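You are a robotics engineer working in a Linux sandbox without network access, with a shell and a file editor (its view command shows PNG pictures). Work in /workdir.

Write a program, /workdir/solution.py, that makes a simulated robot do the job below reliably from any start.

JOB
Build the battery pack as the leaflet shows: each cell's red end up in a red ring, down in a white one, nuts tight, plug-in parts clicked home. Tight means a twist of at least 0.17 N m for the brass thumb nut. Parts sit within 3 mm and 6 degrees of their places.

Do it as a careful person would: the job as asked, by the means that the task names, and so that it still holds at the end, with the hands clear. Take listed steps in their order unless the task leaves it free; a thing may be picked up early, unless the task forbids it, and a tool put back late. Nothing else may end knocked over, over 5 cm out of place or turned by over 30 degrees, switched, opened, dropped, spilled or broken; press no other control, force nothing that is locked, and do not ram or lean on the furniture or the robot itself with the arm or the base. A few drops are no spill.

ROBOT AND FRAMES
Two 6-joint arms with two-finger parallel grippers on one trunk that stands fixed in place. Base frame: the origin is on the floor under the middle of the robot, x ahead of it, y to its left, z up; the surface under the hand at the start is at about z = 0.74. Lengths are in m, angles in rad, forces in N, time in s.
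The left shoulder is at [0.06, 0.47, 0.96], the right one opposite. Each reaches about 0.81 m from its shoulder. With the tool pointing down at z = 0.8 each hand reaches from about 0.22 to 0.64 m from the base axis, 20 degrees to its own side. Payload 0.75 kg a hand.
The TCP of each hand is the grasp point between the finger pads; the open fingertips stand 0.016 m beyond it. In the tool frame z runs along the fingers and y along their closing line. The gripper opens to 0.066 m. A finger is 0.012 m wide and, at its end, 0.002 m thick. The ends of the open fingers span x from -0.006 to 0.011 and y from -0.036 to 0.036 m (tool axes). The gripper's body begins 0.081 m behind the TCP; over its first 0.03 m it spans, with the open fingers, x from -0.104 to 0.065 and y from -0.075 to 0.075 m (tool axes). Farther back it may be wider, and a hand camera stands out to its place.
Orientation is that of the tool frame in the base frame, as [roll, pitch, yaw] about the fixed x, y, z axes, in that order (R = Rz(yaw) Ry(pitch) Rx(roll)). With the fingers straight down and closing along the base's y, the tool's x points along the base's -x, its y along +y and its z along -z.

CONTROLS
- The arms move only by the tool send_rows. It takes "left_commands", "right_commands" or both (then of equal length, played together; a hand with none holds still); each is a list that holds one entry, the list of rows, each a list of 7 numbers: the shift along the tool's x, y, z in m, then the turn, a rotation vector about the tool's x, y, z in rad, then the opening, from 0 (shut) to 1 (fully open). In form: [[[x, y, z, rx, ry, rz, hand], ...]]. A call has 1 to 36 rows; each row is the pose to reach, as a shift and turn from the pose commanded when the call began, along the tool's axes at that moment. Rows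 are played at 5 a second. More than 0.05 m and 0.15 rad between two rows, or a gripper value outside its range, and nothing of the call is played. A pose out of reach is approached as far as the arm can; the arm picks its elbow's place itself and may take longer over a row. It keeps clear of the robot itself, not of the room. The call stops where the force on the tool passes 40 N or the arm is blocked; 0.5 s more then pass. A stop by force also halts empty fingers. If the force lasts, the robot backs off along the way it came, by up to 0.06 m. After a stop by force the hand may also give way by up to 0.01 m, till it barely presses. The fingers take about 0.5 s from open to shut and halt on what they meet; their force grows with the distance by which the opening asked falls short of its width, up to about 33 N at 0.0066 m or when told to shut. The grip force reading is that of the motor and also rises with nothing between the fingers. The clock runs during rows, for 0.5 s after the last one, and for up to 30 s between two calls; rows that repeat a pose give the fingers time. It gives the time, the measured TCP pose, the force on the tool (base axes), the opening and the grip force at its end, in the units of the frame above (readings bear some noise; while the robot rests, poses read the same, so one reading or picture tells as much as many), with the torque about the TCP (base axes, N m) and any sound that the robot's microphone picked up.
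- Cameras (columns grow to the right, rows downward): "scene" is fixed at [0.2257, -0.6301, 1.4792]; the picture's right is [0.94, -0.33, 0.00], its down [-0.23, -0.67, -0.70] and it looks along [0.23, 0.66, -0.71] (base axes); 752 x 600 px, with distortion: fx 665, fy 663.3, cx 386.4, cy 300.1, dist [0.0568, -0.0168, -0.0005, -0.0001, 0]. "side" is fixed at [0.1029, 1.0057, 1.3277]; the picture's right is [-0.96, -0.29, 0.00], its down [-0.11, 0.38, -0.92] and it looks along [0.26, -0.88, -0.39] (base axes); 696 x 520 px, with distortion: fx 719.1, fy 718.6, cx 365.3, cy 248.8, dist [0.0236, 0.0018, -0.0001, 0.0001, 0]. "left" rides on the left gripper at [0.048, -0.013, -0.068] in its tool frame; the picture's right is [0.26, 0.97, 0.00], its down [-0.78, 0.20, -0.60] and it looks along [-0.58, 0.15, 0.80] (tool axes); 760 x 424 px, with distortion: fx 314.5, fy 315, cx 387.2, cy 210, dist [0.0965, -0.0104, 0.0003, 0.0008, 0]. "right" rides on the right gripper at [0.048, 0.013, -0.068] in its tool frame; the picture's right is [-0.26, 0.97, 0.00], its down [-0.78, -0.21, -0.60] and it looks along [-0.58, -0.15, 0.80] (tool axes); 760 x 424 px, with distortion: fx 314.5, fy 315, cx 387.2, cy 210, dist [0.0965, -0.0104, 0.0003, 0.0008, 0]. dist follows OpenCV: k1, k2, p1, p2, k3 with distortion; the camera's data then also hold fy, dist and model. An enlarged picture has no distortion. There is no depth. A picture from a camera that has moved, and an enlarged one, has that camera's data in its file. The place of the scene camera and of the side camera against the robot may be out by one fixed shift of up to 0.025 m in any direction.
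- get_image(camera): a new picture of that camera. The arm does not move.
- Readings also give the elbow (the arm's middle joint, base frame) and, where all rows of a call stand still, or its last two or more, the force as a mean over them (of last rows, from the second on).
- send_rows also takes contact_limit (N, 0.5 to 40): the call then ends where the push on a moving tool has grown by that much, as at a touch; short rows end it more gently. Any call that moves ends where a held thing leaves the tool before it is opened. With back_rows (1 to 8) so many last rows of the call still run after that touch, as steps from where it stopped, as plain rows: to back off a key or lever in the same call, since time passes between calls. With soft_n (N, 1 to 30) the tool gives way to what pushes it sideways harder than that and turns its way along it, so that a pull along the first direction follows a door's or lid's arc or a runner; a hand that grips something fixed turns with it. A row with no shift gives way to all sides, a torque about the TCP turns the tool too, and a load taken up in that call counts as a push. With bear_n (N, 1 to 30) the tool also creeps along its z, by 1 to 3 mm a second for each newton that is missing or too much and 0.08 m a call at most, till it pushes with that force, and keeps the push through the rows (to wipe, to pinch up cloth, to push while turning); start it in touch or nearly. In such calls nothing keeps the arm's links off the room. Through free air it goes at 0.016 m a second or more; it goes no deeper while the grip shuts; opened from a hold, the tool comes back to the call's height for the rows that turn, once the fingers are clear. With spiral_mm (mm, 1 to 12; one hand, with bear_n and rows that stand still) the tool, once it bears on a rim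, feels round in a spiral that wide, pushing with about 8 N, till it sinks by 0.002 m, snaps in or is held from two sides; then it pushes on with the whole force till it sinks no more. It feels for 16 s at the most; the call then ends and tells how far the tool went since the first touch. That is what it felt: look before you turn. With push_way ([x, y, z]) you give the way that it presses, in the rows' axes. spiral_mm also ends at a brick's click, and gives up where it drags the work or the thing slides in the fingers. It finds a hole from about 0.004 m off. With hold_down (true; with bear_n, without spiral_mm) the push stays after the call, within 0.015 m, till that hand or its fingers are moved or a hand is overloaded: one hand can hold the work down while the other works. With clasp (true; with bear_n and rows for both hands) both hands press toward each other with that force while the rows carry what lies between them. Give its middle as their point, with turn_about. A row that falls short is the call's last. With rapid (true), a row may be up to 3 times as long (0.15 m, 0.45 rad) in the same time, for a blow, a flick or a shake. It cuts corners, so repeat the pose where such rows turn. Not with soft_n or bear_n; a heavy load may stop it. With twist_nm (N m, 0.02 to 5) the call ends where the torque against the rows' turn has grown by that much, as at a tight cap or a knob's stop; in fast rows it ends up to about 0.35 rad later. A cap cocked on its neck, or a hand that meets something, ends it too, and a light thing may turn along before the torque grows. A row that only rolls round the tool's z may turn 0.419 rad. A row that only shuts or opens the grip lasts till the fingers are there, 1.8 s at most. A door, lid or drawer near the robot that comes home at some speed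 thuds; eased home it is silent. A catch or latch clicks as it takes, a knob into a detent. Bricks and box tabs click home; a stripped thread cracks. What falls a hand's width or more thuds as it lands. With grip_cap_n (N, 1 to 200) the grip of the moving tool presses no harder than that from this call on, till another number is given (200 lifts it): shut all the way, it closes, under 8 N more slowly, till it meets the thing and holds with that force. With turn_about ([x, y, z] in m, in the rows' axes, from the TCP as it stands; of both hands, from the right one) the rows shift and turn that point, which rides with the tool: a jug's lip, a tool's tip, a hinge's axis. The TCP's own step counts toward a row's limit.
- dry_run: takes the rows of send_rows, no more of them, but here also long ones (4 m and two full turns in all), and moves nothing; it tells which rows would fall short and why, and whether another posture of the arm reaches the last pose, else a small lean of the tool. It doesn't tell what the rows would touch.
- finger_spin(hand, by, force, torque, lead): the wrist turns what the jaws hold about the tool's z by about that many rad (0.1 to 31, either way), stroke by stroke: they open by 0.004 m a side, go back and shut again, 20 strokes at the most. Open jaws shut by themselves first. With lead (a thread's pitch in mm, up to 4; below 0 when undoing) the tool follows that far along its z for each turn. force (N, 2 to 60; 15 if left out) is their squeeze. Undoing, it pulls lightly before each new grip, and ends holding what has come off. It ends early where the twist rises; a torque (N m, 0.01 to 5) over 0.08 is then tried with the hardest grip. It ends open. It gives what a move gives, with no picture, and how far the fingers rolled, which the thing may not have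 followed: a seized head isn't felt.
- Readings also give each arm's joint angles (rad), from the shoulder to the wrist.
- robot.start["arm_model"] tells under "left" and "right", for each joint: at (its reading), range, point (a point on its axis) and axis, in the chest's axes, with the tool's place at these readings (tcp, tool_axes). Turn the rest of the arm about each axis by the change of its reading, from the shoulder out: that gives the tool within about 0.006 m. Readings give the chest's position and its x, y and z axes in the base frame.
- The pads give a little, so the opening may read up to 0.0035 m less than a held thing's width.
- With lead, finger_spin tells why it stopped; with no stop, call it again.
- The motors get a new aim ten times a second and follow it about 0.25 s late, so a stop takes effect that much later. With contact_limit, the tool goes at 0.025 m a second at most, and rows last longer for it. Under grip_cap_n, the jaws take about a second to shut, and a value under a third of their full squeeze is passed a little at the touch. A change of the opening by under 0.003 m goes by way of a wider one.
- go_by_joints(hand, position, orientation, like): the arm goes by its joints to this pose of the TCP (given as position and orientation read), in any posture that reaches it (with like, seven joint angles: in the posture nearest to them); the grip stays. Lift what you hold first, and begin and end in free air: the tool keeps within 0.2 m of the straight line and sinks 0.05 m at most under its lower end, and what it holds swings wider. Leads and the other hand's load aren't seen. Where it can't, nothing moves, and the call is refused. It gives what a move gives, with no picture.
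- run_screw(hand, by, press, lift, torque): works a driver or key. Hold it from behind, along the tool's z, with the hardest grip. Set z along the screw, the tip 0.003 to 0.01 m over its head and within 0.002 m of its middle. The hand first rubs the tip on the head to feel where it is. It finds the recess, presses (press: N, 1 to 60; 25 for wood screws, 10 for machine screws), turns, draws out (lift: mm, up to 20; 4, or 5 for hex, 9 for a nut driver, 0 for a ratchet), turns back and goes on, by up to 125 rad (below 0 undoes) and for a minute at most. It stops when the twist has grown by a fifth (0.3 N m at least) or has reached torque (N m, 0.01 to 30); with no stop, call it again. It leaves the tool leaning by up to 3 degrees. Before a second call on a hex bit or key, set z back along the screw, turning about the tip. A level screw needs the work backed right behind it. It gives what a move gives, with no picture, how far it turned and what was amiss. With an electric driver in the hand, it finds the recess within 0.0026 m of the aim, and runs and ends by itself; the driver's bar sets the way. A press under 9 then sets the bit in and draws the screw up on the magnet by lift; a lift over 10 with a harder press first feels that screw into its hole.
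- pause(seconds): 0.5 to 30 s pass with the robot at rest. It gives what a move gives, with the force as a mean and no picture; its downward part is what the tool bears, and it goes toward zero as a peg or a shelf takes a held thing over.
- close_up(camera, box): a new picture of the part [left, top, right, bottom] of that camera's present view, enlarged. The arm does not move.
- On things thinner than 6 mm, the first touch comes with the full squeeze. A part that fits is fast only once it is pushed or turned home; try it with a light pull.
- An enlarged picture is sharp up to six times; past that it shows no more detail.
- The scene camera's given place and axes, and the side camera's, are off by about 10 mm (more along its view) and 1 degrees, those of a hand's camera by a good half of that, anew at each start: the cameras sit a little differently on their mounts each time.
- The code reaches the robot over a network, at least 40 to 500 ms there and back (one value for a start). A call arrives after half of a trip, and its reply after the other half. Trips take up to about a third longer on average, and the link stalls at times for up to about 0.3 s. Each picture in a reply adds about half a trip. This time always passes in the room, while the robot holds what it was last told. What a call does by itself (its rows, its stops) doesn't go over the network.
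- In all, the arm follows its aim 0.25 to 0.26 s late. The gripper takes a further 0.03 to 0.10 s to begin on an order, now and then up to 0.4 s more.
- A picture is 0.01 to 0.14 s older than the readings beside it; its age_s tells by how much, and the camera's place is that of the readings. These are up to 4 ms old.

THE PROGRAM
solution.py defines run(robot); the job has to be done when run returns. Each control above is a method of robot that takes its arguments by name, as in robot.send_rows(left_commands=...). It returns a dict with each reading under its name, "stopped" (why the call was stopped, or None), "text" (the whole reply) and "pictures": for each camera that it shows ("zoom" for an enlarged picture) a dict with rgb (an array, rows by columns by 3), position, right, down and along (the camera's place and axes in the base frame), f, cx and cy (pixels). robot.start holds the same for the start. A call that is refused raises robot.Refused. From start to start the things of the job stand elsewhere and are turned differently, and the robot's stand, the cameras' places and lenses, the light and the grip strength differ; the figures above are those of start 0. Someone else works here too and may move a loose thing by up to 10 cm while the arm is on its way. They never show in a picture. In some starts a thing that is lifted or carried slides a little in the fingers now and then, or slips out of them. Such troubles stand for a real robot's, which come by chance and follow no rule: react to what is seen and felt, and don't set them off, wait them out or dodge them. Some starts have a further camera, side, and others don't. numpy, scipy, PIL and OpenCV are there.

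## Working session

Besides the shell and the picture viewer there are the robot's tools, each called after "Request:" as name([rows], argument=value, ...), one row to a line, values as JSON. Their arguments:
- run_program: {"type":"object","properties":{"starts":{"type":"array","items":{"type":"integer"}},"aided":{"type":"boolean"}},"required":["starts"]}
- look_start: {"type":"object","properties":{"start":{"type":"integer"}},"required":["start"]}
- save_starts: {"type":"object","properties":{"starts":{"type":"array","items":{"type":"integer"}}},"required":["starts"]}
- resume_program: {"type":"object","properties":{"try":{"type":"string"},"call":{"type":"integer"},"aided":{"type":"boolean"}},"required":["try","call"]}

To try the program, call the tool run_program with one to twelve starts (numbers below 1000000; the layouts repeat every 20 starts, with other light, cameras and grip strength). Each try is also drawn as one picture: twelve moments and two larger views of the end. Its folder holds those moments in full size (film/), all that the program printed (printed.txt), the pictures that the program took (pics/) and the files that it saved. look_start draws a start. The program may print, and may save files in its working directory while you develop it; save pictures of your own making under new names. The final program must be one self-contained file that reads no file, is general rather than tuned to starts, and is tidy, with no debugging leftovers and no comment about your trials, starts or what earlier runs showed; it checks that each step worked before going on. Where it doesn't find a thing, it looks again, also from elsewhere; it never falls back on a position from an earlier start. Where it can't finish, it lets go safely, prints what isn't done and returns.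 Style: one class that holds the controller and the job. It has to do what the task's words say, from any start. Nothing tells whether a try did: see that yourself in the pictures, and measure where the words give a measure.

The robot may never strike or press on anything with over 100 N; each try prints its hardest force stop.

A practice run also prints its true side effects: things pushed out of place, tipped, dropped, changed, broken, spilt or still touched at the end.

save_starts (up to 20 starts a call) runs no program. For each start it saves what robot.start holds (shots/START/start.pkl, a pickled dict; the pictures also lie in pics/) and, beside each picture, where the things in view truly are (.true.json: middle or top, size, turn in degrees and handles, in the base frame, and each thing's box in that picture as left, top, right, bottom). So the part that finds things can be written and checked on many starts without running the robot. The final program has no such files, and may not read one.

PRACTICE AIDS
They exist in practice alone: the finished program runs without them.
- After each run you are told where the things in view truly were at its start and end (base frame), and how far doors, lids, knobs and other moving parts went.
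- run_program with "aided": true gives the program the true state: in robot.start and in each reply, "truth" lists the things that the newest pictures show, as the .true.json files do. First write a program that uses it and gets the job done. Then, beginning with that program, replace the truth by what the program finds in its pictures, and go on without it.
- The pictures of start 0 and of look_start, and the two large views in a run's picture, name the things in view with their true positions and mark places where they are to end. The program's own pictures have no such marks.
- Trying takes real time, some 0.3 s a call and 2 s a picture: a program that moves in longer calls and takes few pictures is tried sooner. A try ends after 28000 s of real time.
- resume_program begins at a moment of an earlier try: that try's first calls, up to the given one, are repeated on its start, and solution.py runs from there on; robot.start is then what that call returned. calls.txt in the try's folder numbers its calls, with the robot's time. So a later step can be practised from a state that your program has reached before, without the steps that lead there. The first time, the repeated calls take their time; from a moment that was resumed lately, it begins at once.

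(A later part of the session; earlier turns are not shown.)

```bash
cd /workdir; wc -l src/*; cat src/p1* src/p2*
```

```text
   88 src/p1_geom.py
  171 src/p2_models.py
  257 src/p3_vision.py
   98 src/p4_arm.py
  163 src/p5_find.py
  407 src/p6_control.py
  332 src/p7_work.py
   89 src/p8_fasten.py
   78 src/p9_job.py
 1683 total
from types import SimpleNamespace as Record

import cv2
import numpy as np
from scipy.optimize import least_squares
from scipy.spatial.transform import Rotation

MM = 0.001
DEG = np.pi / 180
EX, EY, EZ = np.eye(3)


# ---------------------------------------------------------------------------- rigid motions

def turn(vector):
    return cv2.Rodrigues(np.array(vector, float))[0]


def turn_vector(matrix):
    return Rotation.from_matrix(matrix[:3, :3]).as_rotvec()


def squared(axes):
    """The rotation nearest to three rounded axes."""
    left, _, right = np.linalg.svd(np.array(axes, float).T)
    return left @ right


def frame(position=(0, 0, 0), axes=None):
    pose = np.eye(4)
    pose[:3, 3] = position
    if axes is not None:
        pose[:3, :3] = axes
    return pose


def upright(position, yaw):
    return frame(position, turn(yaw * EZ))


def raised(pose, height):
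    return frame(height * EZ) @ pose


def inverse(pose):
    return frame(-pose[:3, :3].T @ pose[:3, 3], pose[:3, :3].T)


def place(pose, points):
    return np.asarray(points, float) @ pose[:3, :3].T + pose[:3, 3]


def length(vector):
    return np.linalg.norm(vector, axis=-1)


def unit(vector):
    return vector / np.maximum(length(vector), 1e-12)[..., None]


def bearing(vector):
    return np.arctan2(vector[1], vector[0])


def wrapped(angle):
    return (angle + np.pi) % (2 * np.pi) - np.pi


def motion(step, pivot):
    """The motion that turns by step[3:] about the pivot and shifts by step[:3]."""
    axes = turn(step[3:])
    return frame(pivot - axes @ pivot + step[:3], axes)


def steps(change, pivot):
    """The six numbers from which motion() makes this change."""
    return np.r_[place(change, pivot) - pivot, turn_vector(change)]


def offset(start, end):
    """The shift and the turn, in base axes, that lead from one pose to another."""
    return steps(end @ inverse(start), start[:3, 3])


def leeway(shifts, turns, axes=np.eye(3)):
    """The covariance of a motion with these deviations (mm, degrees) along and about the axes."""
    scaled = np.kron(np.eye(2), axes) * np.r_[np.ones(3) * shifts * MM, np.ones(3) * turns * DEG]
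    return scaled @ scaled.T
# ---------------------------------------------------------------------------- the parts

COLOURS = {
    "mat": (132, 106, 74), "black": (36, 36, 38), "red": (185, 55, 52), "white": (190, 190, 186),
    "alloy": (165, 165, 170), "steel": (140, 138, 135), "yellow": (195, 160, 40), "teal": (55, 165, 170),
    "blue": (45, 80, 155), "sky": (50, 130, 205), "brass": (200, 155, 50), "copper": (200, 112, 58),
    "green": (38, 105, 44), "navy": (32, 58, 100), "board": (160, 38, 36), "grey": (88, 90, 96),
}
OPPONENT = np.array([[1 / 3, 1 / 3, 1 / 3], [1.2, -1.2, 0], [0.5, 0.5, -1]], np.float32)
PAINTS = list(COLOURS)
PAINT_COLOURS = np.array([np.multiply(COLOURS[name], shade) for name in PAINTS for shade in (1, 0.68)]) @ OPPONENT.T


def disc(diameter, x=0, y=0):
    return tuple(MM * np.array([x, y, diameter / 2, diameter / 2, diameter / 2]))


def oblong(long_side, short_side, x=0, y=0, corner=0):
    return tuple(MM * np.array([x, y, long_side / 2, short_side / 2, corner]))


def rim(shape, spacing):
    """Points along a shape's rim, with its direction at each."""
    x, y, half_x, half_y, corner = shape
    if corner >= max(half_x, half_y):
        angle = np.linspace(0, 2 * np.pi, int(max(12, 2 * np.pi * corner / spacing)), endpoint=False)
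        out = np.c_[np.cos(angle), np.sin(angle)]
        return out * corner + (x, y), out[:, ::-1] * (-1, 1)
    points, ways = [], []
    for way, half, aside in (((1, 0), half_x, half_y), ((0, 1), half_y, half_x)):
        number = int(max(2, 2 * (half - corner) / spacing))
        along = ((np.arange(number) + 0.5) / number * 2 - 1) * (half - corner - 0.3 * MM)
        for side in (1, -1):
            points.append(np.outer(along, way) + side * aside * np.array(way[::-1]) + (x, y))
            ways.append(np.tile(way, (number, 1)))
    return np.concatenate(points), np.concatenate(ways)


def solid(paint, shape, bottom, top, holes=(), edges="top bottom walls holes"):
    """An upright prism; edges names those of its edges that are looked for in pictures."""
    return Record(paint=paint, shape=shape, bottom=bottom * MM, top=top * MM, holes=list(holes), edges=edges)


def mark(paint, shape, height, holes=()):
    return solid(paint, shape, height - 0.05, height + 0.05, holes, "top holes")


def model(spacing, *solids):
    """A part made of prisms, with points on its edges every so many millimetres."""
    points, ways, outer = [np.zeros((0, 3))], [np.zeros((0, 3))], []
    for piece in solids:
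        rims = [(piece.shape, getattr(piece, face)) for face in ("top", "bottom") if face in piece.edges]
        rims += [(hole, piece.top) for hole in piece.holes if "holes" in piece.edges]
        for shape, height in rims:
            flat, way = rim(shape, spacing * MM)
            points.append(np.c_[flat, np.full(len(flat), height)])
            ways.append(np.c_[way, np.zeros(len(way))])
        number = int(max(2, (piece.top - piece.bottom) / (spacing * MM))) * ("walls" in piece.edges)
        piece.levels = piece.bottom + (np.arange(number) + 0.5) / max(number, 1) * (piece.top - piece.bottom)
        outer += [(x, y, z) for x, y in rim(piece.shape, 8 * MM)[0] for z in (piece.bottom, piece.top)]
    return Record(solids=solids, points=np.concatenate(points), ways=np.concatenate(ways),
                  corners=np.array(outer), radius=length(outer).max() + 4 * MM)


POCKETS = [(x, y) for x in (-43, -17, 17, 43) for y in (-17, 17)]
STUDS = (-72, 72)
RING_LEVEL = 32


def holder_model(ring_paints):
    return model(
        2.5, solid("alloy", oblong(171.2, 95.3), 0, 9.3, edges="top bottom"),
        solid("black", oblong(117.7, 65.5, corner=4), 9.3, RING_LEVEL, [disc(19, *pocket) for pocket in POCKETS],
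              "top bottom walls"),
        solid("yellow", oblong(22, 11.8, -62, -40, 1), 9.3, 18.1),
        *(mark(paint, disc(25, *pocket), RING_LEVEL, [disc(21, *pocket)]) for paint, pocket in zip(ring_paints, POCKETS)),
        *(solid("steel", disc(12, x), 9.3, 61.5, edges="top walls") for x in STUDS),
        *(solid("steel", disc(5.9, x), 61.5, 105, edges="walls") for x in STUDS))


MODELS = {
    "cell": model(1.5, solid("teal", disc(18.25), -31.5, 31.5),
                  solid("red", disc(15), 31.5, 32.3, edges="top"), solid("steel", disc(6.8), 32.3, 32.8, edges="top"),
                  solid("steel", disc(12.7), -32.2, -31.5, edges="bottom")),
    "grid": model(2.5, solid("white", oblong(164, 59, corner=5), 0.15, 7.85,
                             [disc(19.1, *pocket) for pocket in POCKETS] + [disc(7, x) for x in STUDS]),
                  *(solid("white", disc(5, x), 7.85, 21, edges="top walls") for x, _ in POCKETS[::2])),
    "plate": model(1.5, solid("copper", oblong(44, 52, corner=4), 0, 2.8, [disc(6.1, x) for x in (-13, 13)]),
                   solid("black", oblong(10.4, 41.3), 2.8, 14.7)),
    "cover": model(2, solid("blue", oblong(164, 59, corner=5), 0.15, 7.85,
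                            [disc(6.9, x) for x in STUDS] + [disc(5.6, 0, -14)]),
                   mark("white", oblong(40.2, 9.1, -33.9, -18), 7.9),
                   solid("black", oblong(37.2, 9.1, 33.3, 8), 7.85, 17),
                   solid("black", oblong(20.6, 7.1, -36, 8), 7.85, 17)),
    "nut": model(1.5, solid("brass", disc(24.4), 4.4, 12, edges="bottom walls"), solid("brass", disc(12), 0, 4.4, edges=""),
                 solid("brass", disc(22.6), 12, 13, [disc(6.55)], "top holes")),
    "board": model(1.2, solid("board", oblong(46, 30), -1.5, 0), solid("alloy", oblong(29.9, 9.85, 0, 8), 0, 7.05, edges="top"),
                   solid("black", oblong(12.6, 5, -11), -11.2, -1.5, edges=""),
                   solid("black", oblong(7.5, 5, 12), -11.2, -1.5, edges="")),
    "fuse": model(0.8, solid("navy", oblong(18.4, 4.4), 6.7, 16.3, edges="bottom walls"),
                  solid("navy", oblong(19.1, 5.1), 16.3, 18.6, edges="walls"), mark("sky", oblong(19.1, 5.1), 18.65),
                  *(solid("steel", oblong(5.2, 1, x), 0, 6.7, edges="bottom walls") for x in (-4.65, 4.65))),
    "probe": model(1, solid("green", disc(13), 24, 43.2), solid("steel", disc(5), 0, 24, edges="")),
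}

# How high above the mat a part's frame lies in the supply, and what it rests on there (in its own frame).
REST = {"cell": 9.3, "grid": 10, "plate": 0, "cover": 10, "nut": 0, "board": 13.8, "fuse": 4, "probe": 2}
RAILS = model(3, *(solid("mat", oblong(6, 70, x), -10, 0) for x in (-60, 60)))
STANDS = {"grid": RAILS, "cover": RAILS,
          "board": model(3, solid("grey", oblong(42, 14), -13.8, -4)),
          "fuse": model(3, solid("grey", oblong(25.4, 11.9), -4, 5.9)),
          "probe": model(3, solid("grey", oblong(17.6, 17.6), -2, 24))}


def holds(width, places, bearings):
    """Ways to grip a part: the width between the pads, their middle (mm) and the hand's bearing, in the part's frame."""
    return [(width * MM, MM * np.array(middle), yaw * DEG) for middle in places for yaw in bearings]


ALL_ROUND = range(0, 360, 15)
LYING = frame(axes=turn(np.pi / 2 * EY))
HOLDS = {
    "cell": holds(18.25, [(0, 0, 0)], (0, 180)),
    "grid": holds(59, [(0, 0, 4.5)], (0, 180)),
    "cover": holds(59, [(0, 0, 4.5)], (0, 180)),
    "plate": holds(10.4, [(0, y, 11.5) for y in (0, 11, -11)], (90, 270)) + holds(41.3, [(0, 0, 11)], (0, 180)),
    "nut": holds(24, [(0, 0, 9.5)], ALL_ROUND),
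    "board": holds(30, [(0, 8, 6.5)], (90, 270)) + holds(10, [(0, 8, 6.5)], (0, 180)),
    "fuse": holds(19, [(0, 0, 17)], (90, 270)) + holds(5, [(0, 0, 17)], (0, 180)),
    "probe": holds(13, [(0, 0, 38)], ALL_ROUND),
}


def fitting(base, turns, entry, points):
    """How a part goes in: what carries it, the turns (degrees) that leave it the same, how high above its seat it
    first meets anything, and the points of it (mm) that have to line up."""
    return Record(base=base, turns=np.array(turns) * DEG, entry=entry * MM, points=MM * np.array(points, float))


FITTINGS = {
    "cell": fitting("holder", ALL_ROUND, 21.5, [(0, 0, -32)]),
    "grid": fitting("holder", (0, 180), 43, [(x, 0, 0) for x in STUDS]),
    "plate": fitting("grid", (0, 180), 9, [(x, 0, 0) for x in (-13, 13)]),
    "cover": fitting("holder", (0,), 15, [(x, 0, 0) for x in STUDS]),
    "nut": fitting("holder", ALL_ROUND, 7, [(0, 0, 0)]),
    "board": fitting("cover", (0,), 7, [(x, 0, -11) for x in (-11, 12)]),
    "fuse": fitting("cover", (0, 180), 7, [(x, 0, 0) for x in (-5, 5)]),
    "probe": fitting("cover", ALL_ROUND, 24, [(0, 0, 0)]),
}
# The seats that follow the cells', in the leaflet's order, each in the frame of what carries it (mm).
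SEATS = [("grid", (0, 0, 62)), ("plate", (-30, 0, 13)), ("plate", (30, 0, 13)), ("cover", (0, 0, 90)),
         ("nut", (STUDS[0], 0, 98)), ("nut", (STUDS[1], 0, 98)),
         ("board", (34, 8, 21)), ("fuse", (-36, 8, 10.3)), ("probe", (0, -14, -16))]


def corners(body):
    return place(body.pose, body.model.corners)


def clearance(points, bodies):
    """The least distance from the points to the bodies, below zero where they go in."""
    least = np.inf
    for body in bodies:
        local = place(inverse(body.pose), points[length(points - body.pose[:3, 3]) < body.model.radius + 0.05])
        for piece in body.model.solids if len(local) else ():
            x, y, half_x, half_y, corner = piece.shape
            out = np.abs(local[:, :2] - (x, y)) - (half_x - corner, half_y - corner)
            aside = length(np.maximum(out, 0)) + np.minimum(out.max(1), 0) - corner
            out = np.c_[aside, np.maximum(piece.bottom - local[:, 2], local[:, 2] - piece.top)]
            least = min(least, (length(np.maximum(out, 0)) + np.minimum(out.max(1), 0)).min())
    return least
```

```bash
cd /workdir; cat src/p3* src/p4* src/p5*
```

```text
# ---------------------------------------------------------------------------- pictures

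def make_view(picture):
    """A picture without distortion, with its camera's pose and lens."""
    rgb = np.ascontiguousarray(picture["rgb"])
    focal = np.array([picture["f"], picture.get("fy", picture["f"])], float)
    centre = np.array([picture["cx"], picture["cy"]], float) - 0.5
    usable = np.full(rgb.shape[:2], 255, np.uint8)
    if picture.get("dist") is not None:
        lens = np.array([[focal[0], 0, centre[0]], [0, focal[1], centre[1]], [0, 0, 1]])
        maps = cv2.initUndistortRectifyMap(lens, np.array(picture["dist"], float), None, lens,
                                           rgb.shape[1::-1], cv2.CV_32FC1)
        rgb = cv2.remap(rgb, *maps, cv2.INTER_CUBIC, borderMode=cv2.BORDER_REPLICATE)
        usable = cv2.remap(usable, *maps, cv2.INTER_NEAREST)
    colour = cv2.GaussianBlur(rgb.astype(np.float32) @ OPPONENT.T, (0, 0), 0.8)
    return Record(rgb=rgb, colour=colour, usable=usable, focal=focal, centre=centre,
                  pose=frame(picture["position"], squared([picture["right"], picture["down"], picture["along"]])))


def project(view, points):
    local = place(inverse(view.pose), points)
    return local[..., :2] / np.maximum(local[..., 2:], 1e-4) * view.focal + view.centre


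def rays(view, pixels):
    """Directions through the pixels, of unit depth."""
    flat = (np.asarray(pixels, float) - view.centre) / view.focal
    return np.concatenate([flat, np.ones_like(flat[..., :1])], axis=-1) @ view.pose[:3, :3].T


def on_level(view, pixels, height):
    way = rays(view, pixels)
    return view.pose[:3, 3] + way * ((height - view.pose[2, 3]) / way[..., 2:])


def in_sight(view, pixels, margin=2):
    rows, columns = view.usable.shape
    x, y = np.round(np.clip(pixels, -1e4, 1e4)).astype(int).T
    inside = (x >= margin) & (y >= margin) & (x < columns - margin) & (y < rows - margin)
    return inside & (view.usable[y.clip(0, rows - 1), x.clip(0, columns - 1)] > 0)


def sample(image, pixels):
    """Bilinear samples of an image at pixels of shape (rows, columns, 2)."""
    pixels = np.asarray(pixels, np.float32)
    return cv2.remap(image, pixels[..., 0], pixels[..., 1], cv2.INTER_LINEAR, borderMode=cv2.BORDER_REPLICATE)


# ---------------------------------------------------------------------------- what a camera should see

def crossing(shape, origin, ways):
    """Where rays enter and leave the upright prism over a shape."""
    x, y, half_x, half_y, corner = shape
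    start, flat = origin[:2] - (x, y), ways[:, :2]
    if corner >= max(half_x, half_y):
        square, along = np.maximum((flat * flat).sum(1), 1e-18), flat @ start
        root = along * along - square * (start @ start - corner * corner)
        span = np.sqrt(np.maximum(root, 0))
        return np.where(root > 0, (-along - span) / square, np.inf), (-along + span) / square
    flat = np.where(np.abs(flat) < 1e-12, 1e-12, flat)
    low, high = (-start - (half_x, half_y)) / flat, (-start + (half_x, half_y)) / flat
    return np.minimum(low, high).max(1), np.maximum(low, high).min(1)


def cast(view, pixels, bodies):
    """Depth and paint of the nearest surface behind each pixel; the paint is odd for an upright wall."""
    world_ways = rays(view, pixels)
    depth, paint = np.full(len(pixels), np.inf), np.full(len(pixels), 2 * PAINTS.index("mat"))
    for body in bodies:
        origin = place(inverse(body.pose), view.pose[:3, 3])
        ways = world_ways @ body.pose[:3, :3]
        near = np.flatnonzero(length(np.cross(unit(ways), origin)) < body.model.radius)
        if not len(near):
            continue
        ways = ways[near]
        rise = np.where(np.abs(ways[:, 2]) < 1e-12, 1e-12, ways[:, 2])
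        for piece in body.model.solids:
            low, high = (piece.bottom - origin[2]) / rise, (piece.top - origin[2]) / rise
            face, floor = np.minimum(low, high), np.maximum(low, high)
            enter, leave = crossing(piece.shape, origin, ways)
            enter, leave = np.maximum(enter, face), np.minimum(leave, floor)
            for hole in piece.holes:
                into, out = crossing(hole, origin, ways)
                enter = np.where((into <= enter) & (enter < out), out, enter)
            hit = (enter < leave) & (enter > 0) & (enter < depth[near])
            depth[near[hit]] = enter[hit]
            paint[near[hit]] = 2 * PAINTS.index(piece.paint) + (enter > face + 1e-9)[hit] * (abs(body.pose[2, 2]) > 0.7)
    return depth, paint


def contours(model, eye):
    """Points and directions of a model's rims and of its outline as seen from the eye."""
    points, ways = [model.points], [model.ways]
    for piece in model.solids:
        if not len(piece.levels):
            continue
        x, y, half_x, half_y, corner = piece.shape
        hubs = np.array([(1, 1), (1, -1), (-1, 1), (-1, -1)]) * (half_x - corner, half_y - corner) + (x, y)
        middle = np.array([x, y]) - eye[:2]
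        reach = length(hubs - eye[:2])
        spread = np.arcsin(np.minimum(corner / np.maximum(reach, 1e-9), 1))
        heading = np.angle(((hubs - eye[:2]) @ (1, 1j)) * np.conj(middle @ (1, 1j)))
        for side in (1, -1):
            k = np.argmax(side * heading + spread)
            spot = eye[:2] @ (1, 1j) + reach[k] * np.cos(spread[k]) * np.exp(
                1j * (np.angle(middle @ (1, 1j)) + heading[k] + side * spread[k]))
            points.append(np.c_[np.tile([spot.real, spot.imag], (len(piece.levels), 1)), piece.levels])
            ways.append(np.tile(EZ, (len(piece.levels), 1)))
    return np.concatenate(points), np.concatenate(ways)


def expected_edges(view, bodies, others):
    """The edges of the bodies that the view should show, with the change of colour across each."""
    points, ways = [], []
    for body in bodies:
        own_points, own_ways = contours(body.model, place(inverse(body.pose), view.pose[:3, 3]))
        points.append(place(body.pose, own_points))
        ways.append(own_ways @ body.pose[:3, :3].T)
    points, ways = np.concatenate(points), np.concatenate(ways)
    pixels, depth = project(view, points), (points - view.pose[:3, 3]) @ view.pose[:3, 2]
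    index = np.flatnonzero(in_sight(view, pixels) & (depth > 0.02))
    points, pixels, depth = points[index], pixels[index], depth[index]
    normals = unit(project(view, points + 1e-4 * ways[index]) - pixels)[:, ::-1] * (1, -1)
    offsets = np.array([-1.6, -0.25, 0.25, 1.6])
    probes = (pixels + offsets[:, None, None] * normals).reshape(-1, 2)
    hits, paints = (a.reshape(4, -1) for a in cast(view, probes, list(bodies) + list(others)))
    change = PAINT_COLOURS[paints[3]] - PAINT_COLOURS[paints[0]]
    keep = ((paints[0] == paints[1]) & (paints[2] == paints[3]) & (length(change) > 20)
            & (hits[1:3].max(0) > depth - 1.5 * MM) & (hits[1:3].min(0) > depth - 4 * MM))
    outward = np.isinf(hits[3]) * 1 - np.isinf(hits[0])
    inner = PAINT_COLOURS[np.where(outward > 0, paints[0], paints[3])]
    return chosen(Record(points=points, pixels=pixels, normals=normals, change=change, outward=outward, inner=inner,
                         index=index), keep)


def chosen(edges, keep):
    return Record(**{key: values[keep] for key, values in vars(edges).items()})


def unlikeness(colours, paints):
    """How far colours are from paints that may be lit more or less."""
    shade = ((colours * paints).sum(-1) / (paints * paints).sum(-1)).clip(0.35, 1.7)
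    return length(colours - shade[..., None] * paints) / (shade * length(paints) + 25)


def find_edges(view, edges, reach):
    """How far along its normal each expected edge lies in the picture, and how plain it is.

    An edge counts if the colour changes as expected or, on an outline, from the part's paint to any other."""
    offsets = np.arange(-reach - 3.5, reach + 3.6, 0.5)
    line = edges.pixels[:, None] + offsets[:, None] * edges.normals[:, None]
    aside = edges.normals[:, None, ::-1] * (1, -1)
    profile = sum(sample(view.colour, line + k * aside) for k in (-1.2, 0, 1.2)) / 3
    slope = profile[:, 7:-3] - profile[:, 3:-7]
    offsets, size, steepness = offsets[5:-5], length(edges.change), length(slope)
    along = np.einsum("nsc,nc->ns", slope, edges.change / size[:, None])
    unlike = unlikeness(profile, edges.inner[:, None])
    before, after = unlike[:, :-10], unlike[:, 10:]
    outline = (edges.outward[:, None] * (after - before) / 0.2).clip(0, 1) * (np.minimum(before, after) < 0.3)
    score = np.maximum(along - 0.5 * np.sqrt(np.maximum(steepness ** 2 - along ** 2, 0)), 0.8 * outline * steepness)
    peak = np.zeros(score.shape, bool)
    peak[:, 1:-1] = (steepness[:, 1:-1] >= steepness[:, :-2]) & (steepness[:, 1:-1] > steepness[:, 2:])
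    merit = np.minimum(score, 0.5 * size[:, None]) * np.exp(-0.5 * (offsets / reach) ** 2) * peak
    best, row = merit[:, 1:-1].argmax(1) + 1, np.arange(len(size))
    before, at, after = (steepness[row, best + k] for k in (-1, 0, 1))
    shift = offsets[best] + 0.25 * (before - after) / np.minimum(before - 2 * at + after, -1e-6)
    plain = np.clip((score[row, best] - 3 - 0.04 * size) / (5 + 0.08 * size), 0, 1) * peak[row, best]
    return np.where(plain > 0, shift, 0), plain * in_sight(view, edges.pixels + shift[:, None] * edges.normals)


def pixel_rates(view, points, normals, pivot):
    """How fast the points move along the normals in the picture for each number of a motion."""
    local = place(inverse(view.pose), points)
    scaled = normals * view.focal / local[:, 2:]
    rate = np.c_[scaled, -(scaled * local[:, :2]).sum(1) / local[:, 2]] @ view.pose[:3, :3].T
    return np.c_[rate, np.cross(points - pivot, rate)]


def shifted(bodies, change):
    return [Record(model=body.model, pose=change @ body.pose) for body in bodies]


def slope_field(view, shrink, reach, paint):
    """The slopes, across and down a shrunken picture, of its colour and of its unlikeness to a paint."""
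    small = cv2.resize(view.colour, None, fx=1 / shrink, fy=1 / shrink, interpolation=cv2.INTER_AREA)
    small = np.dstack([small, np.float32(unlikeness(small, paint).clip(0.15, 0.55))])
    slopes = np.dstack([cv2.Sobel(small, -1, 1, 0), cv2.Sobel(small, -1, 0, 1)]) / 4
    return np.pad(slopes, [(reach + 2, reach + 2)] * 2 + [(0, 0)])


def best_shift(edges, reach, slopes, shrink, paint):
    """The shift of the picture, up to reach pixels, that lays most expected edges on real ones."""
    size = length(edges.change)[:, None]
    ways = np.zeros((len(size), 4, 2))
    ways[:, :3, 0] = edges.change / size / (10 + 0.2 * size)
    ways[:, 3, 1] = 4 * edges.outward * (unlikeness(edges.inner, paint) < 0.05)
    weights = np.concatenate([ways * edges.normals[:, k, None, None] for k in (0, 1)], axis=1).astype(np.float32)
    origins = np.round((edges.pixels + 0.5) / shrink - 0.5).astype(int) + 1
    every, width = max(1, len(weights) // 250), 2 * reach + 1
    votes = np.zeros((width, width), np.float32)
    for (x, y), weight in zip(origins[::every], weights[::every]):
        both = slopes[y:y + width, x:x + width] @ weight
        votes += np.clip(np.maximum(both[..., 0], both[..., 1] - 0.1), -0.3, 1)
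    y, x = np.unravel_index(votes.argmax(), votes.shape)
    return np.array([x - reach, y - reach]) * shrink, votes.max() / (len(weights[::every]) + 10)


def search(view, bodies, others, pivot, doubt):
    """A rough motion that brings the bodies onto their picture; doubt is a distance and a rotation vector."""
    eye = view.pose[:3, 3]
    scale = view.focal[0] / max((pivot - eye) @ view.pose[:3, 2], 0.03)
    shrink = int(np.clip(round(0.9 * MM * scale), 2, 6))
    reach = int(np.clip(doubt[0] * scale / shrink, 3, 45))
    paint = OPPONENT @ COLOURS[bodies[0].model.solids[0].paint]
    slopes = slope_field(view, shrink, reach, paint)
    radius = max(length(body.pose[:3, 3] - pivot) + body.model.radius for body in bodies)
    turns = int(min(length(doubt[1]) * radius / (3 * MM) + 0.5, 4))
    depths = int(min(doubt[0] * radius / length(pivot - eye) / (3 * MM) + 0.5, 2))
    best, change = (-np.inf, None), np.eye(4)
    for share in np.arange(-turns, turns + 1) / (turns + 0.5):
        for depth in np.arange(-depths, depths + 1) * doubt[0] / (depths + 0.5):
            trial = motion(np.r_[depth * unit(pivot - eye), share * doubt[1]], pivot)
            edges = expected_edges(view, shifted(bodies, trial), others)
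            if len(edges.points) >= 12:
                shift, score = best_shift(edges, reach, slopes, shrink, paint)
                if score > best[0]:
                    middle = edges.pixels.mean(0)
                    before, after = unit(rays(view, [middle, middle + shift]))
                    way = (after - before) * length(edges.points.mean(0) - eye)
                    best, change = (score, None), frame(way) @ trial
    return change


def align(view, bodies, others, pivot, spread, doubt=None):
    """Fit the bodies, as one rigid group, to a picture.

    spread is the covariance of the motion (about the pivot) that is thought possible. The result holds
    the motion, its covariance, and the number and the share of the expected edges that were met."""
    change = np.eye(4) if doubt is None else search(view, bodies, others, pivot, doubt)
    belief = np.linalg.inv(spread)
    scale = view.focal[0] / max((pivot - view.pose[:3, 3]) @ view.pose[:3, 2], 0.03)
    wide = float(np.clip(2.5 * MM * scale, 4, 16))
    for reach in (wide, wide, 0.7 * wide, 0.7 * wide, 0.5 * wide, max(2.5, 0.3 * wide), max(2.5, 0.3 * wide)):
        edges = expected_edges(view, shifted(bodies, change), others)
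        if len(edges.points) < 12:
            return Record(change=np.eye(4), spread=spread, share=0.0, count=0)
        shift, plain = find_edges(view, edges, round(reach))
        centre = place(change, pivot)
        rates, so_far = pixel_rates(view, edges.points, edges.normals, centre), steps(change, pivot)
        trust, weights = 1 / (0.25 * (1 + plain.sum() / 25)), plain / (1 + (shift / reach) ** 2)
        for _ in range(6):
            information = trust * rates.T @ (rates * weights[:, None])
            step = np.linalg.solve(information + belief, trust * rates.T @ (weights * shift) - belief @ so_far)
            weights = plain / (1 + ((rates @ step - shift) / (0.3 * reach)) ** 2) ** 2
        change = motion(step, centre) @ change
    met = plain * (np.abs(rates @ step - shift) < max(1.0, 0.5 * MM * scale))
    return Record(change=change, spread=np.linalg.inv(information + belief), share=met.mean(), count=met.sum())
# ---------------------------------------------------------------------------- arms and hands
# An arm's six angles are the waist's bearing, the dips of shoulder and elbow, the forearm's roll, the
# wrist's dip and its roll. A hand's frame has the tool's axes and lies midway between the fingertips.

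FLANGE = np.array([[0, 0, 1], [0, 1, 0], [-1, 0, 0]], float)
TIPS = frame(MM * np.array([3, 0, 16]))
SPAN = 66 * MM
PAD = 5 * MM
ERROR_SIZES = np.r_[DEG * np.array([2, 2, 2, 3, 3, 5]), [8 * MM] * 3, [1.5 * DEG] * 3, [2 * MM] * 3, [0.6 * DEG] * 3]


def pointing(position, yaw, tilt):
    """A hand that points down, leans towards the bearing yaw and closes across that bearing."""
    return frame(position, turn(yaw * EZ) @ turn((np.pi - tilt) * EY))


def cell_hold(tilt):
    """The hand's pose, in the frame of a standing cell, that holds it by its upper end."""
    return pointing(23 * MM * EZ, 0, tilt) @ frame(PAD * EZ)


def make_chain(description, chest):
    """An arm's shoulder, link lengths and joint limits, from the robot's description of it."""
    at, limits, points, axes = (np.array(description[key], float)[[0, 1, 3, 4, 5, 6]]
                                for key in ("at", "range", "point", "axis"))
    tool = frame(description["tcp"], squared(description["tool_axes"]))
    chain = Record(shoulder=place(chest, points[1]), limits=None,
                   links=length(np.diff([points[1], points[2], points[4], tool[:3, 3]], axis=0)))
    angles = joint_angles(chain, chest @ tool)
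    signs = np.sign([axis @ turn_vector(forward(chain, angles + nudge) @ inverse(forward(chain, angles)))
                     for axis, nudge in zip(axes @ chest[:3, :3].T, 0.01 * np.eye(6))])
    chain.limits = np.sort(angles + signs * (limits.T - at), axis=0)
    return chain


def forward(chain, angles):
    upper = turn(angles[0] * EZ) @ turn(angles[1] * EY)
    fore = upper @ turn(angles[2] * EY)
    hand = fore @ turn(angles[3] * EX) @ turn(angles[4] * EY) @ turn(angles[5] * EX)
    return frame(chain.shoulder + chain.links @ [upper[:, 0], fore[:, 0], hand[:, 0]], hand @ FLANGE)


def joint_angles(chain, tool):
    """The angles, elbow up, that bring the tool to this pose or as near as the stretched arm gets."""
    upper, fore, hand = chain.links
    wrist = tool[:3, 3] - hand * tool[:3, 2] - chain.shoulder
    bend = np.arccos(np.clip((wrist @ wrist - upper ** 2 - fore ** 2) / (2 * upper * fore), -1, 1))
    dip = np.arctan2(-wrist[2], length(wrist[:2])) - np.arctan2(fore * np.sin(bend), upper + fore * np.cos(bend))
    rest = (turn(bearing(wrist) * EZ) @ turn((dip + bend) * EY)).T @ tool[:3, :3] @ FLANGE.T
    return np.array([bearing(wrist), dip, bend, np.arctan2(rest[1, 0], -rest[2, 0]),
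                     np.arccos(np.clip(rest[0, 0], -1, 1)), np.arctan2(rest[0, 1], rest[0, 2])])


def ease(chain, angles):
    """How far (rad) the angles keep from the joints' limits, a stretched elbow and a straight wrist."""
    return min((angles - chain.limits[0]).min(), (chain.limits[1] - angles).min(),
               angles[2] - 0.3, angles[4] - 0.35, 1.9 - abs(angles[3]))


def error_frames(chain, errors):
    """The displacements of an arm's foot and of its hand that are part of its eighteen errors."""
    return motion(errors[6:12], chain.shoulder), motion(errors[12:], np.zeros(3)) @ TIPS


def hand_pose(chain, errors, angles):
    foot, hand = error_frames(chain, errors)
    return foot @ forward(chain, angles + errors[:6]) @ hand


def hand_angles(chain, errors, pose):
    foot, hand = error_frames(chain, errors)
    return joint_angles(chain, inverse(foot) @ pose @ inverse(hand)) - errors[:6]


def box_points(low, high, spacing):
    """Points on the faces of a box."""
    grid = np.stack(np.meshgrid(*(np.linspace(a, b, 2 + int((b - a) / spacing)) for a, b in zip(low, high))), -1)
    grid = grid.reshape(-1, 3)
    return grid[((grid == low) | (grid == high)).any(1)]


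# One finger in mm, with y counted outwards from its pad.
FINGER = np.concatenate([box_points((-5 + 0.362 * z, -0.1 * z, z), (5 - 0.2 * z, 2.2 - 0.44 * z, z), 3 - 0.15 * z)
                         for z in (0, -2, -4, -7, -10, -14, -18, -23, -30, -38, -48, -60)])
KNUCKLE = np.array([(15.9 + 10.5 * np.cos(angle), y, -69.6 + 10.5 * np.sin(angle))
                    for angle in np.arange(12) * np.pi / 6 for y in (6, 29.5)])
FINGER_EDGES = (((4.96, 0.07, 0), (-4.96, 0.07, 0), (0, 0, -16), 6),
                ((-4.96, 0.07, 0), (-23.06, 5.1, -50), (0, 3, -16), 20),
                ((4.96, 2.2, 0), (10.96, 15.4, -30), (0, 0, -16), 14))
PALM = MM * np.r_[box_points((-107, -75, -127), (62, 75, -97), 20), box_points((25, -30, -97), (62, 30, -78), 15)]


def on_finger(points, side, width):
    return (MM * np.array(points, float) + width / 2 * EY) * (1, side, 1)


def hand_points(width):
    return np.concatenate([PALM] + [on_finger(points, side, width) for points in (FINGER, KNUCKLE) for side in (1, -1)])
# ---------------------------------------------------------------------------- finding things

BLACK = OPPONENT @ COLOURS["black"]


def finger_edges(view, pose, width, sides=(1, -1)):
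    """The fingers' outlines as a view should show them, for a hand at this pose."""
    points, ways, insides = [], [], []
    for side in sides:
        for *corners, number in FINGER_EDGES:
            start, end, inside = place(pose, on_finger(corners, side, width))
            points.append(start + np.outer(np.arange(1, number + 1) / (number + 1), end - start))
            ways.append(np.tile(unit(end - start), (number, 1)))
            insides.append(np.tile(inside, (number, 1)))
    points, ways, insides = (np.concatenate(listed) for listed in (points, ways, insides))
    pixels = project(view, points)
    normals = unit(project(view, points + 1e-4 * ways) - pixels)[:, ::-1] * (1, -1)
    normals *= np.sign(((pixels - project(view, insides)) * normals).sum(1))[:, None]
    return chosen(Record(points=points, pixels=pixels, normals=normals, outward=np.zeros(len(points)),
                         change=np.tile([90.0, 10, 10], (len(points), 1)), inner=np.tile(BLACK, (len(points), 1))),
                  in_sight(view, pixels))


def fit_fingers(view, width):
    """Where a view posed in the hand's frame shows the hand, and the share of the fingers' edges met."""
    slopes, rates, shifts, tips = slope_field(view, 2, 30, BLACK), [], [], np.zeros(3)
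    for side in (1, -1):
        edges = finger_edges(view, np.eye(4), width, [side])
        edges = chosen(edges, edges.points[:, 2] > -21 * MM)
        for way, shift in zip(np.eye(2), best_shift(edges, 30, slopes, 2, BLACK)[0]):
            rates.append(pixel_rates(view, edges.points, np.tile(way, (len(edges.points), 1)), tips)[:, :3])
            shifts.append(np.full(len(edges.points), shift))
    pose = frame(np.linalg.lstsq(np.concatenate(rates), np.concatenate(shifts), rcond=None)[0])
    belief = np.linalg.inv(leeway(6, 0.4))
    for reach in (16, 12, 8, 6, 4, 3, 2, 2):
        edges = finger_edges(view, pose, width)
        shift, plain = find_edges(view, edges, reach)
        rates, weights = pixel_rates(view, edges.points, edges.normals, pose[:3, 3]), plain
        for _ in range(6):
            step = np.linalg.solve(rates.T @ (rates * weights[:, None]) + belief,
                                   rates.T @ (weights * shift) - belief @ steps(pose, tips))
            weights = plain / (1 + (3 * (rates @ step - shift) / reach) ** 2)
        pose = motion(step, pose[:3, 3]) @ pose
    return pose, (weights > 0.4).mean()


def hide_fingers(view, pose, width):
    """Mark as unusable what the fingers of a hand at this pose cover."""
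    margin = max(1, int(view.focal[0] / 60))
    for points in (FINGER, KNUCKLE):
        for side in (1, -1):
            pixels = project(view, place(pose, on_finger(points, side, width)))
            outline = cv2.convexHull(np.clip(pixels, -3e4, 3e4).astype(np.int32))
            cv2.fillConvexPoly(view.usable, outline, 0)
            cv2.polylines(view.usable, [outline], True, 0, margin)


def colours_at(view, points):
    """The colours that the view shows at those of the points that it covers."""
    pixels = project(view, points)
    pixels = pixels[in_sight(view, pixels)]
    return sample(view.rgb, pixels[None])[0].astype(float) if len(pixels) else np.zeros((0, 3))


def circle(diameter, x, y, z):
    flat = rim(disc(diameter, x, y), 1.5 * MM)[0]
    return np.c_[flat, np.full(len(flat), z * MM)]


def redness(colours):
    return (colours[:, 0] - colours[:, 1]) / np.maximum(colours[:, 0] + colours[:, 1], 1)


def red_end(view, cell):
    """Which end of a cell (1 or -1 along its z) is red, by the end that faces the camera; 0 if that is unclear."""
    facing = unit(view.pose[:3, 3] - cell.pose[:3, 3]) @ cell.pose[:3, 2]
    colours = colours_at(view, place(cell.pose, circle(10, 0, 0, 32 * np.sign(facing))))
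    if abs(facing) < 0.45 or len(colours) < 10:
        return 0
    red = np.median(redness(colours))
    return int(np.sign(facing)) * (1 if red > 0.33 else -1 if -0.1 < red < 0.22 else 0)


def from_above(view, height):
    """The view redrawn at a pixel a millimetre on a level, its usable part and the place of its corner."""
    size = 700
    corner = on_level(view, view.centre * (1, 0.6), height) - size / 2 * MM * (EX + EY)
    points = corner + MM * np.dstack([*np.meshgrid(np.arange(size), np.arange(size)), np.zeros((size, size))])
    pixels = project(view, points)
    usable = in_sight(view, pixels.reshape(-1, 2)).reshape(size, size)
    return sample(view.rgb, np.clip(pixels, -1e4, 1e4)), usable & (length(points - view.pose[:3, 3]) < 0.6), corner


def holder_guess(view, level):
    """The pose, but for a half turn, at which the view is most like the holder's eight rings."""
    rgb, usable, corner = from_above(view, level + RING_LEVEL * MM)
    light, radius = np.log(rgb[..., 0].astype(np.float32) + 10), np.hypot(*np.mgrid[-17:18, -17:18])
    inner, ring, outer = (cv2.filter2D(light, -1, band / band.sum()) for band in
                          (np.float32((radius >= low) & (radius < high)) for low, high in ((5, 9), (10.3, 12.7), (13.7, 16))))
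    rings = cv2.dilate(np.clip(np.minimum(ring - inner, ring - outer), 0, 0.4) * usable, np.ones((3, 3)))
    rings, best = np.pad(rings, 50), (0, None)
    for yaw in np.arange(0, 180, 3) * DEG:
        corners = np.round(50 + np.array(POCKETS) @ turn(yaw * EZ)[:2, :2].T).astype(int)
        votes = sum(rings[y:y + len(light), x:x + len(light)] for x, y in corners)
        y, x = np.unravel_index(votes.argmax(), votes.shape)
        if votes.max() > best[0]:
            best = votes.max(), upright(corner + MM * np.array([x, y, -RING_LEVEL]), yaw)
    return best[1]


def read_holder(view, pose):
    """The holder as the view shows it at this pose: turned as its yellow plug tells, with its rings' colours."""
    def yellowness(trial):
        colours = colours_at(view, place(trial, circle(6, -62, -40, 18)))
        return np.median((colours[:, 1] - colours[:, 2]) / (colours[:, 1] + colours[:, 2] + 1)) if len(colours) else 0

    pose = max(pose, pose @ upright(0, np.pi), key=yellowness)
    rings = [colours_at(view, place(pose, circle(23, *pocket, RING_LEVEL))) for pocket in POCKETS]
    if yellowness(pose) < 0.25 or min(len(colours) for colours in rings) < 15:
        return None
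    paints = ["red" if np.median(redness(colours)) > 0.22 else "white" for colours in rings]
    return Record(kind="holder", pose=pose, paints=paints, model=holder_model(paints))


# What gives a part away: hues (degrees), least saturation and brightness, the patch's height above the
# mat and its sides (mm).
LOOKS = {
    "cell": ((160, 196), 0.42, 60, 10, (65, 18)),
    "grid": (None, 0, 135, 18, (164, 59)),
    "plate": ((8, 28), 0.6, 90, 3, (52, 44)),
    "cover": ((210, 235), 0.5, 50, 18, (164, 59)),
    "nut": ((36, 58), 0.63, 80, 8, (26, 24)),
    "board": ((345, 370), 0.55, 60, 13, (45, 30)),
    "fuse": ((197, 220), 0.55, 80, 18, (19, 9)),
    "probe": ((105, 155), 0.4, 50, 38, (20, 13)),
}


def sightings(view, kind, level, mat):
    """Rough poses of the patches that have this kind of part's colour and size and lie on the mat."""
    hues, least_saturation, least_value, height, sides = LOOKS[kind]
    rgb, usable, corner = from_above(view, level + height * MM)
    rgb = cv2.GaussianBlur(rgb, (0, 0), 0.8) * np.float32(np.divide(COLOURS["mat"], mat))
    hue, saturation, value = cv2.split(cv2.cvtColor(rgb, cv2.COLOR_RGB2HSV))
    on_mat = (np.abs(hue - 34) < 9) & (np.abs(saturation - 0.45) < 0.14)
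    match = saturation < 0.25 if hues is None else (hue - hues[0]) % 360 < hues[1] - hues[0]
    match = np.uint8(match & (saturation > least_saturation) & (value > least_value) & usable)
    match = cv2.morphologyEx(match, cv2.MORPH_OPEN, np.ones((2, 2)))
    match = cv2.morphologyEx(match, cv2.MORPH_CLOSE, np.ones((7, 7)))
    poses, border = [], cv2.dilate(np.uint8(~usable), np.ones((5, 5)), borderValue=1)
    for outline in cv2.findContours(match, cv2.RETR_EXTERNAL, cv2.CHAIN_APPROX_SIMPLE)[0]:
        middle, size, angle = cv2.minAreaRect(outline)
        if not all(0.65 * side - 2 < seen < 1.25 * side + 9 for seen, side in zip(sorted(size)[::-1], sides)):
            continue
        if border[outline[:, 0, 1], outline[:, 0, 0]].any() and (max(size) < 0.96 * sides[0] or min(size) < 0.85 * sides[1]):
            continue
        around = np.zeros_like(match)
        cv2.polylines(around, [np.int32(cv2.boxPoints((middle, np.add(size, 24), angle)))], True, 1, 5)
        if on_mat[(around > 0) & usable].sum() > 0.3 * usable[around > 0].sum():
            yaw = (angle + 90 * (size[1] > size[0]) + 90 * (kind == "plate")) * DEG
            pose = upright(corner + MM * np.r_[middle, REST[kind] - height], yaw)
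            poses.append(pose @ LYING if kind == "cell" else pose)
    return poses
```

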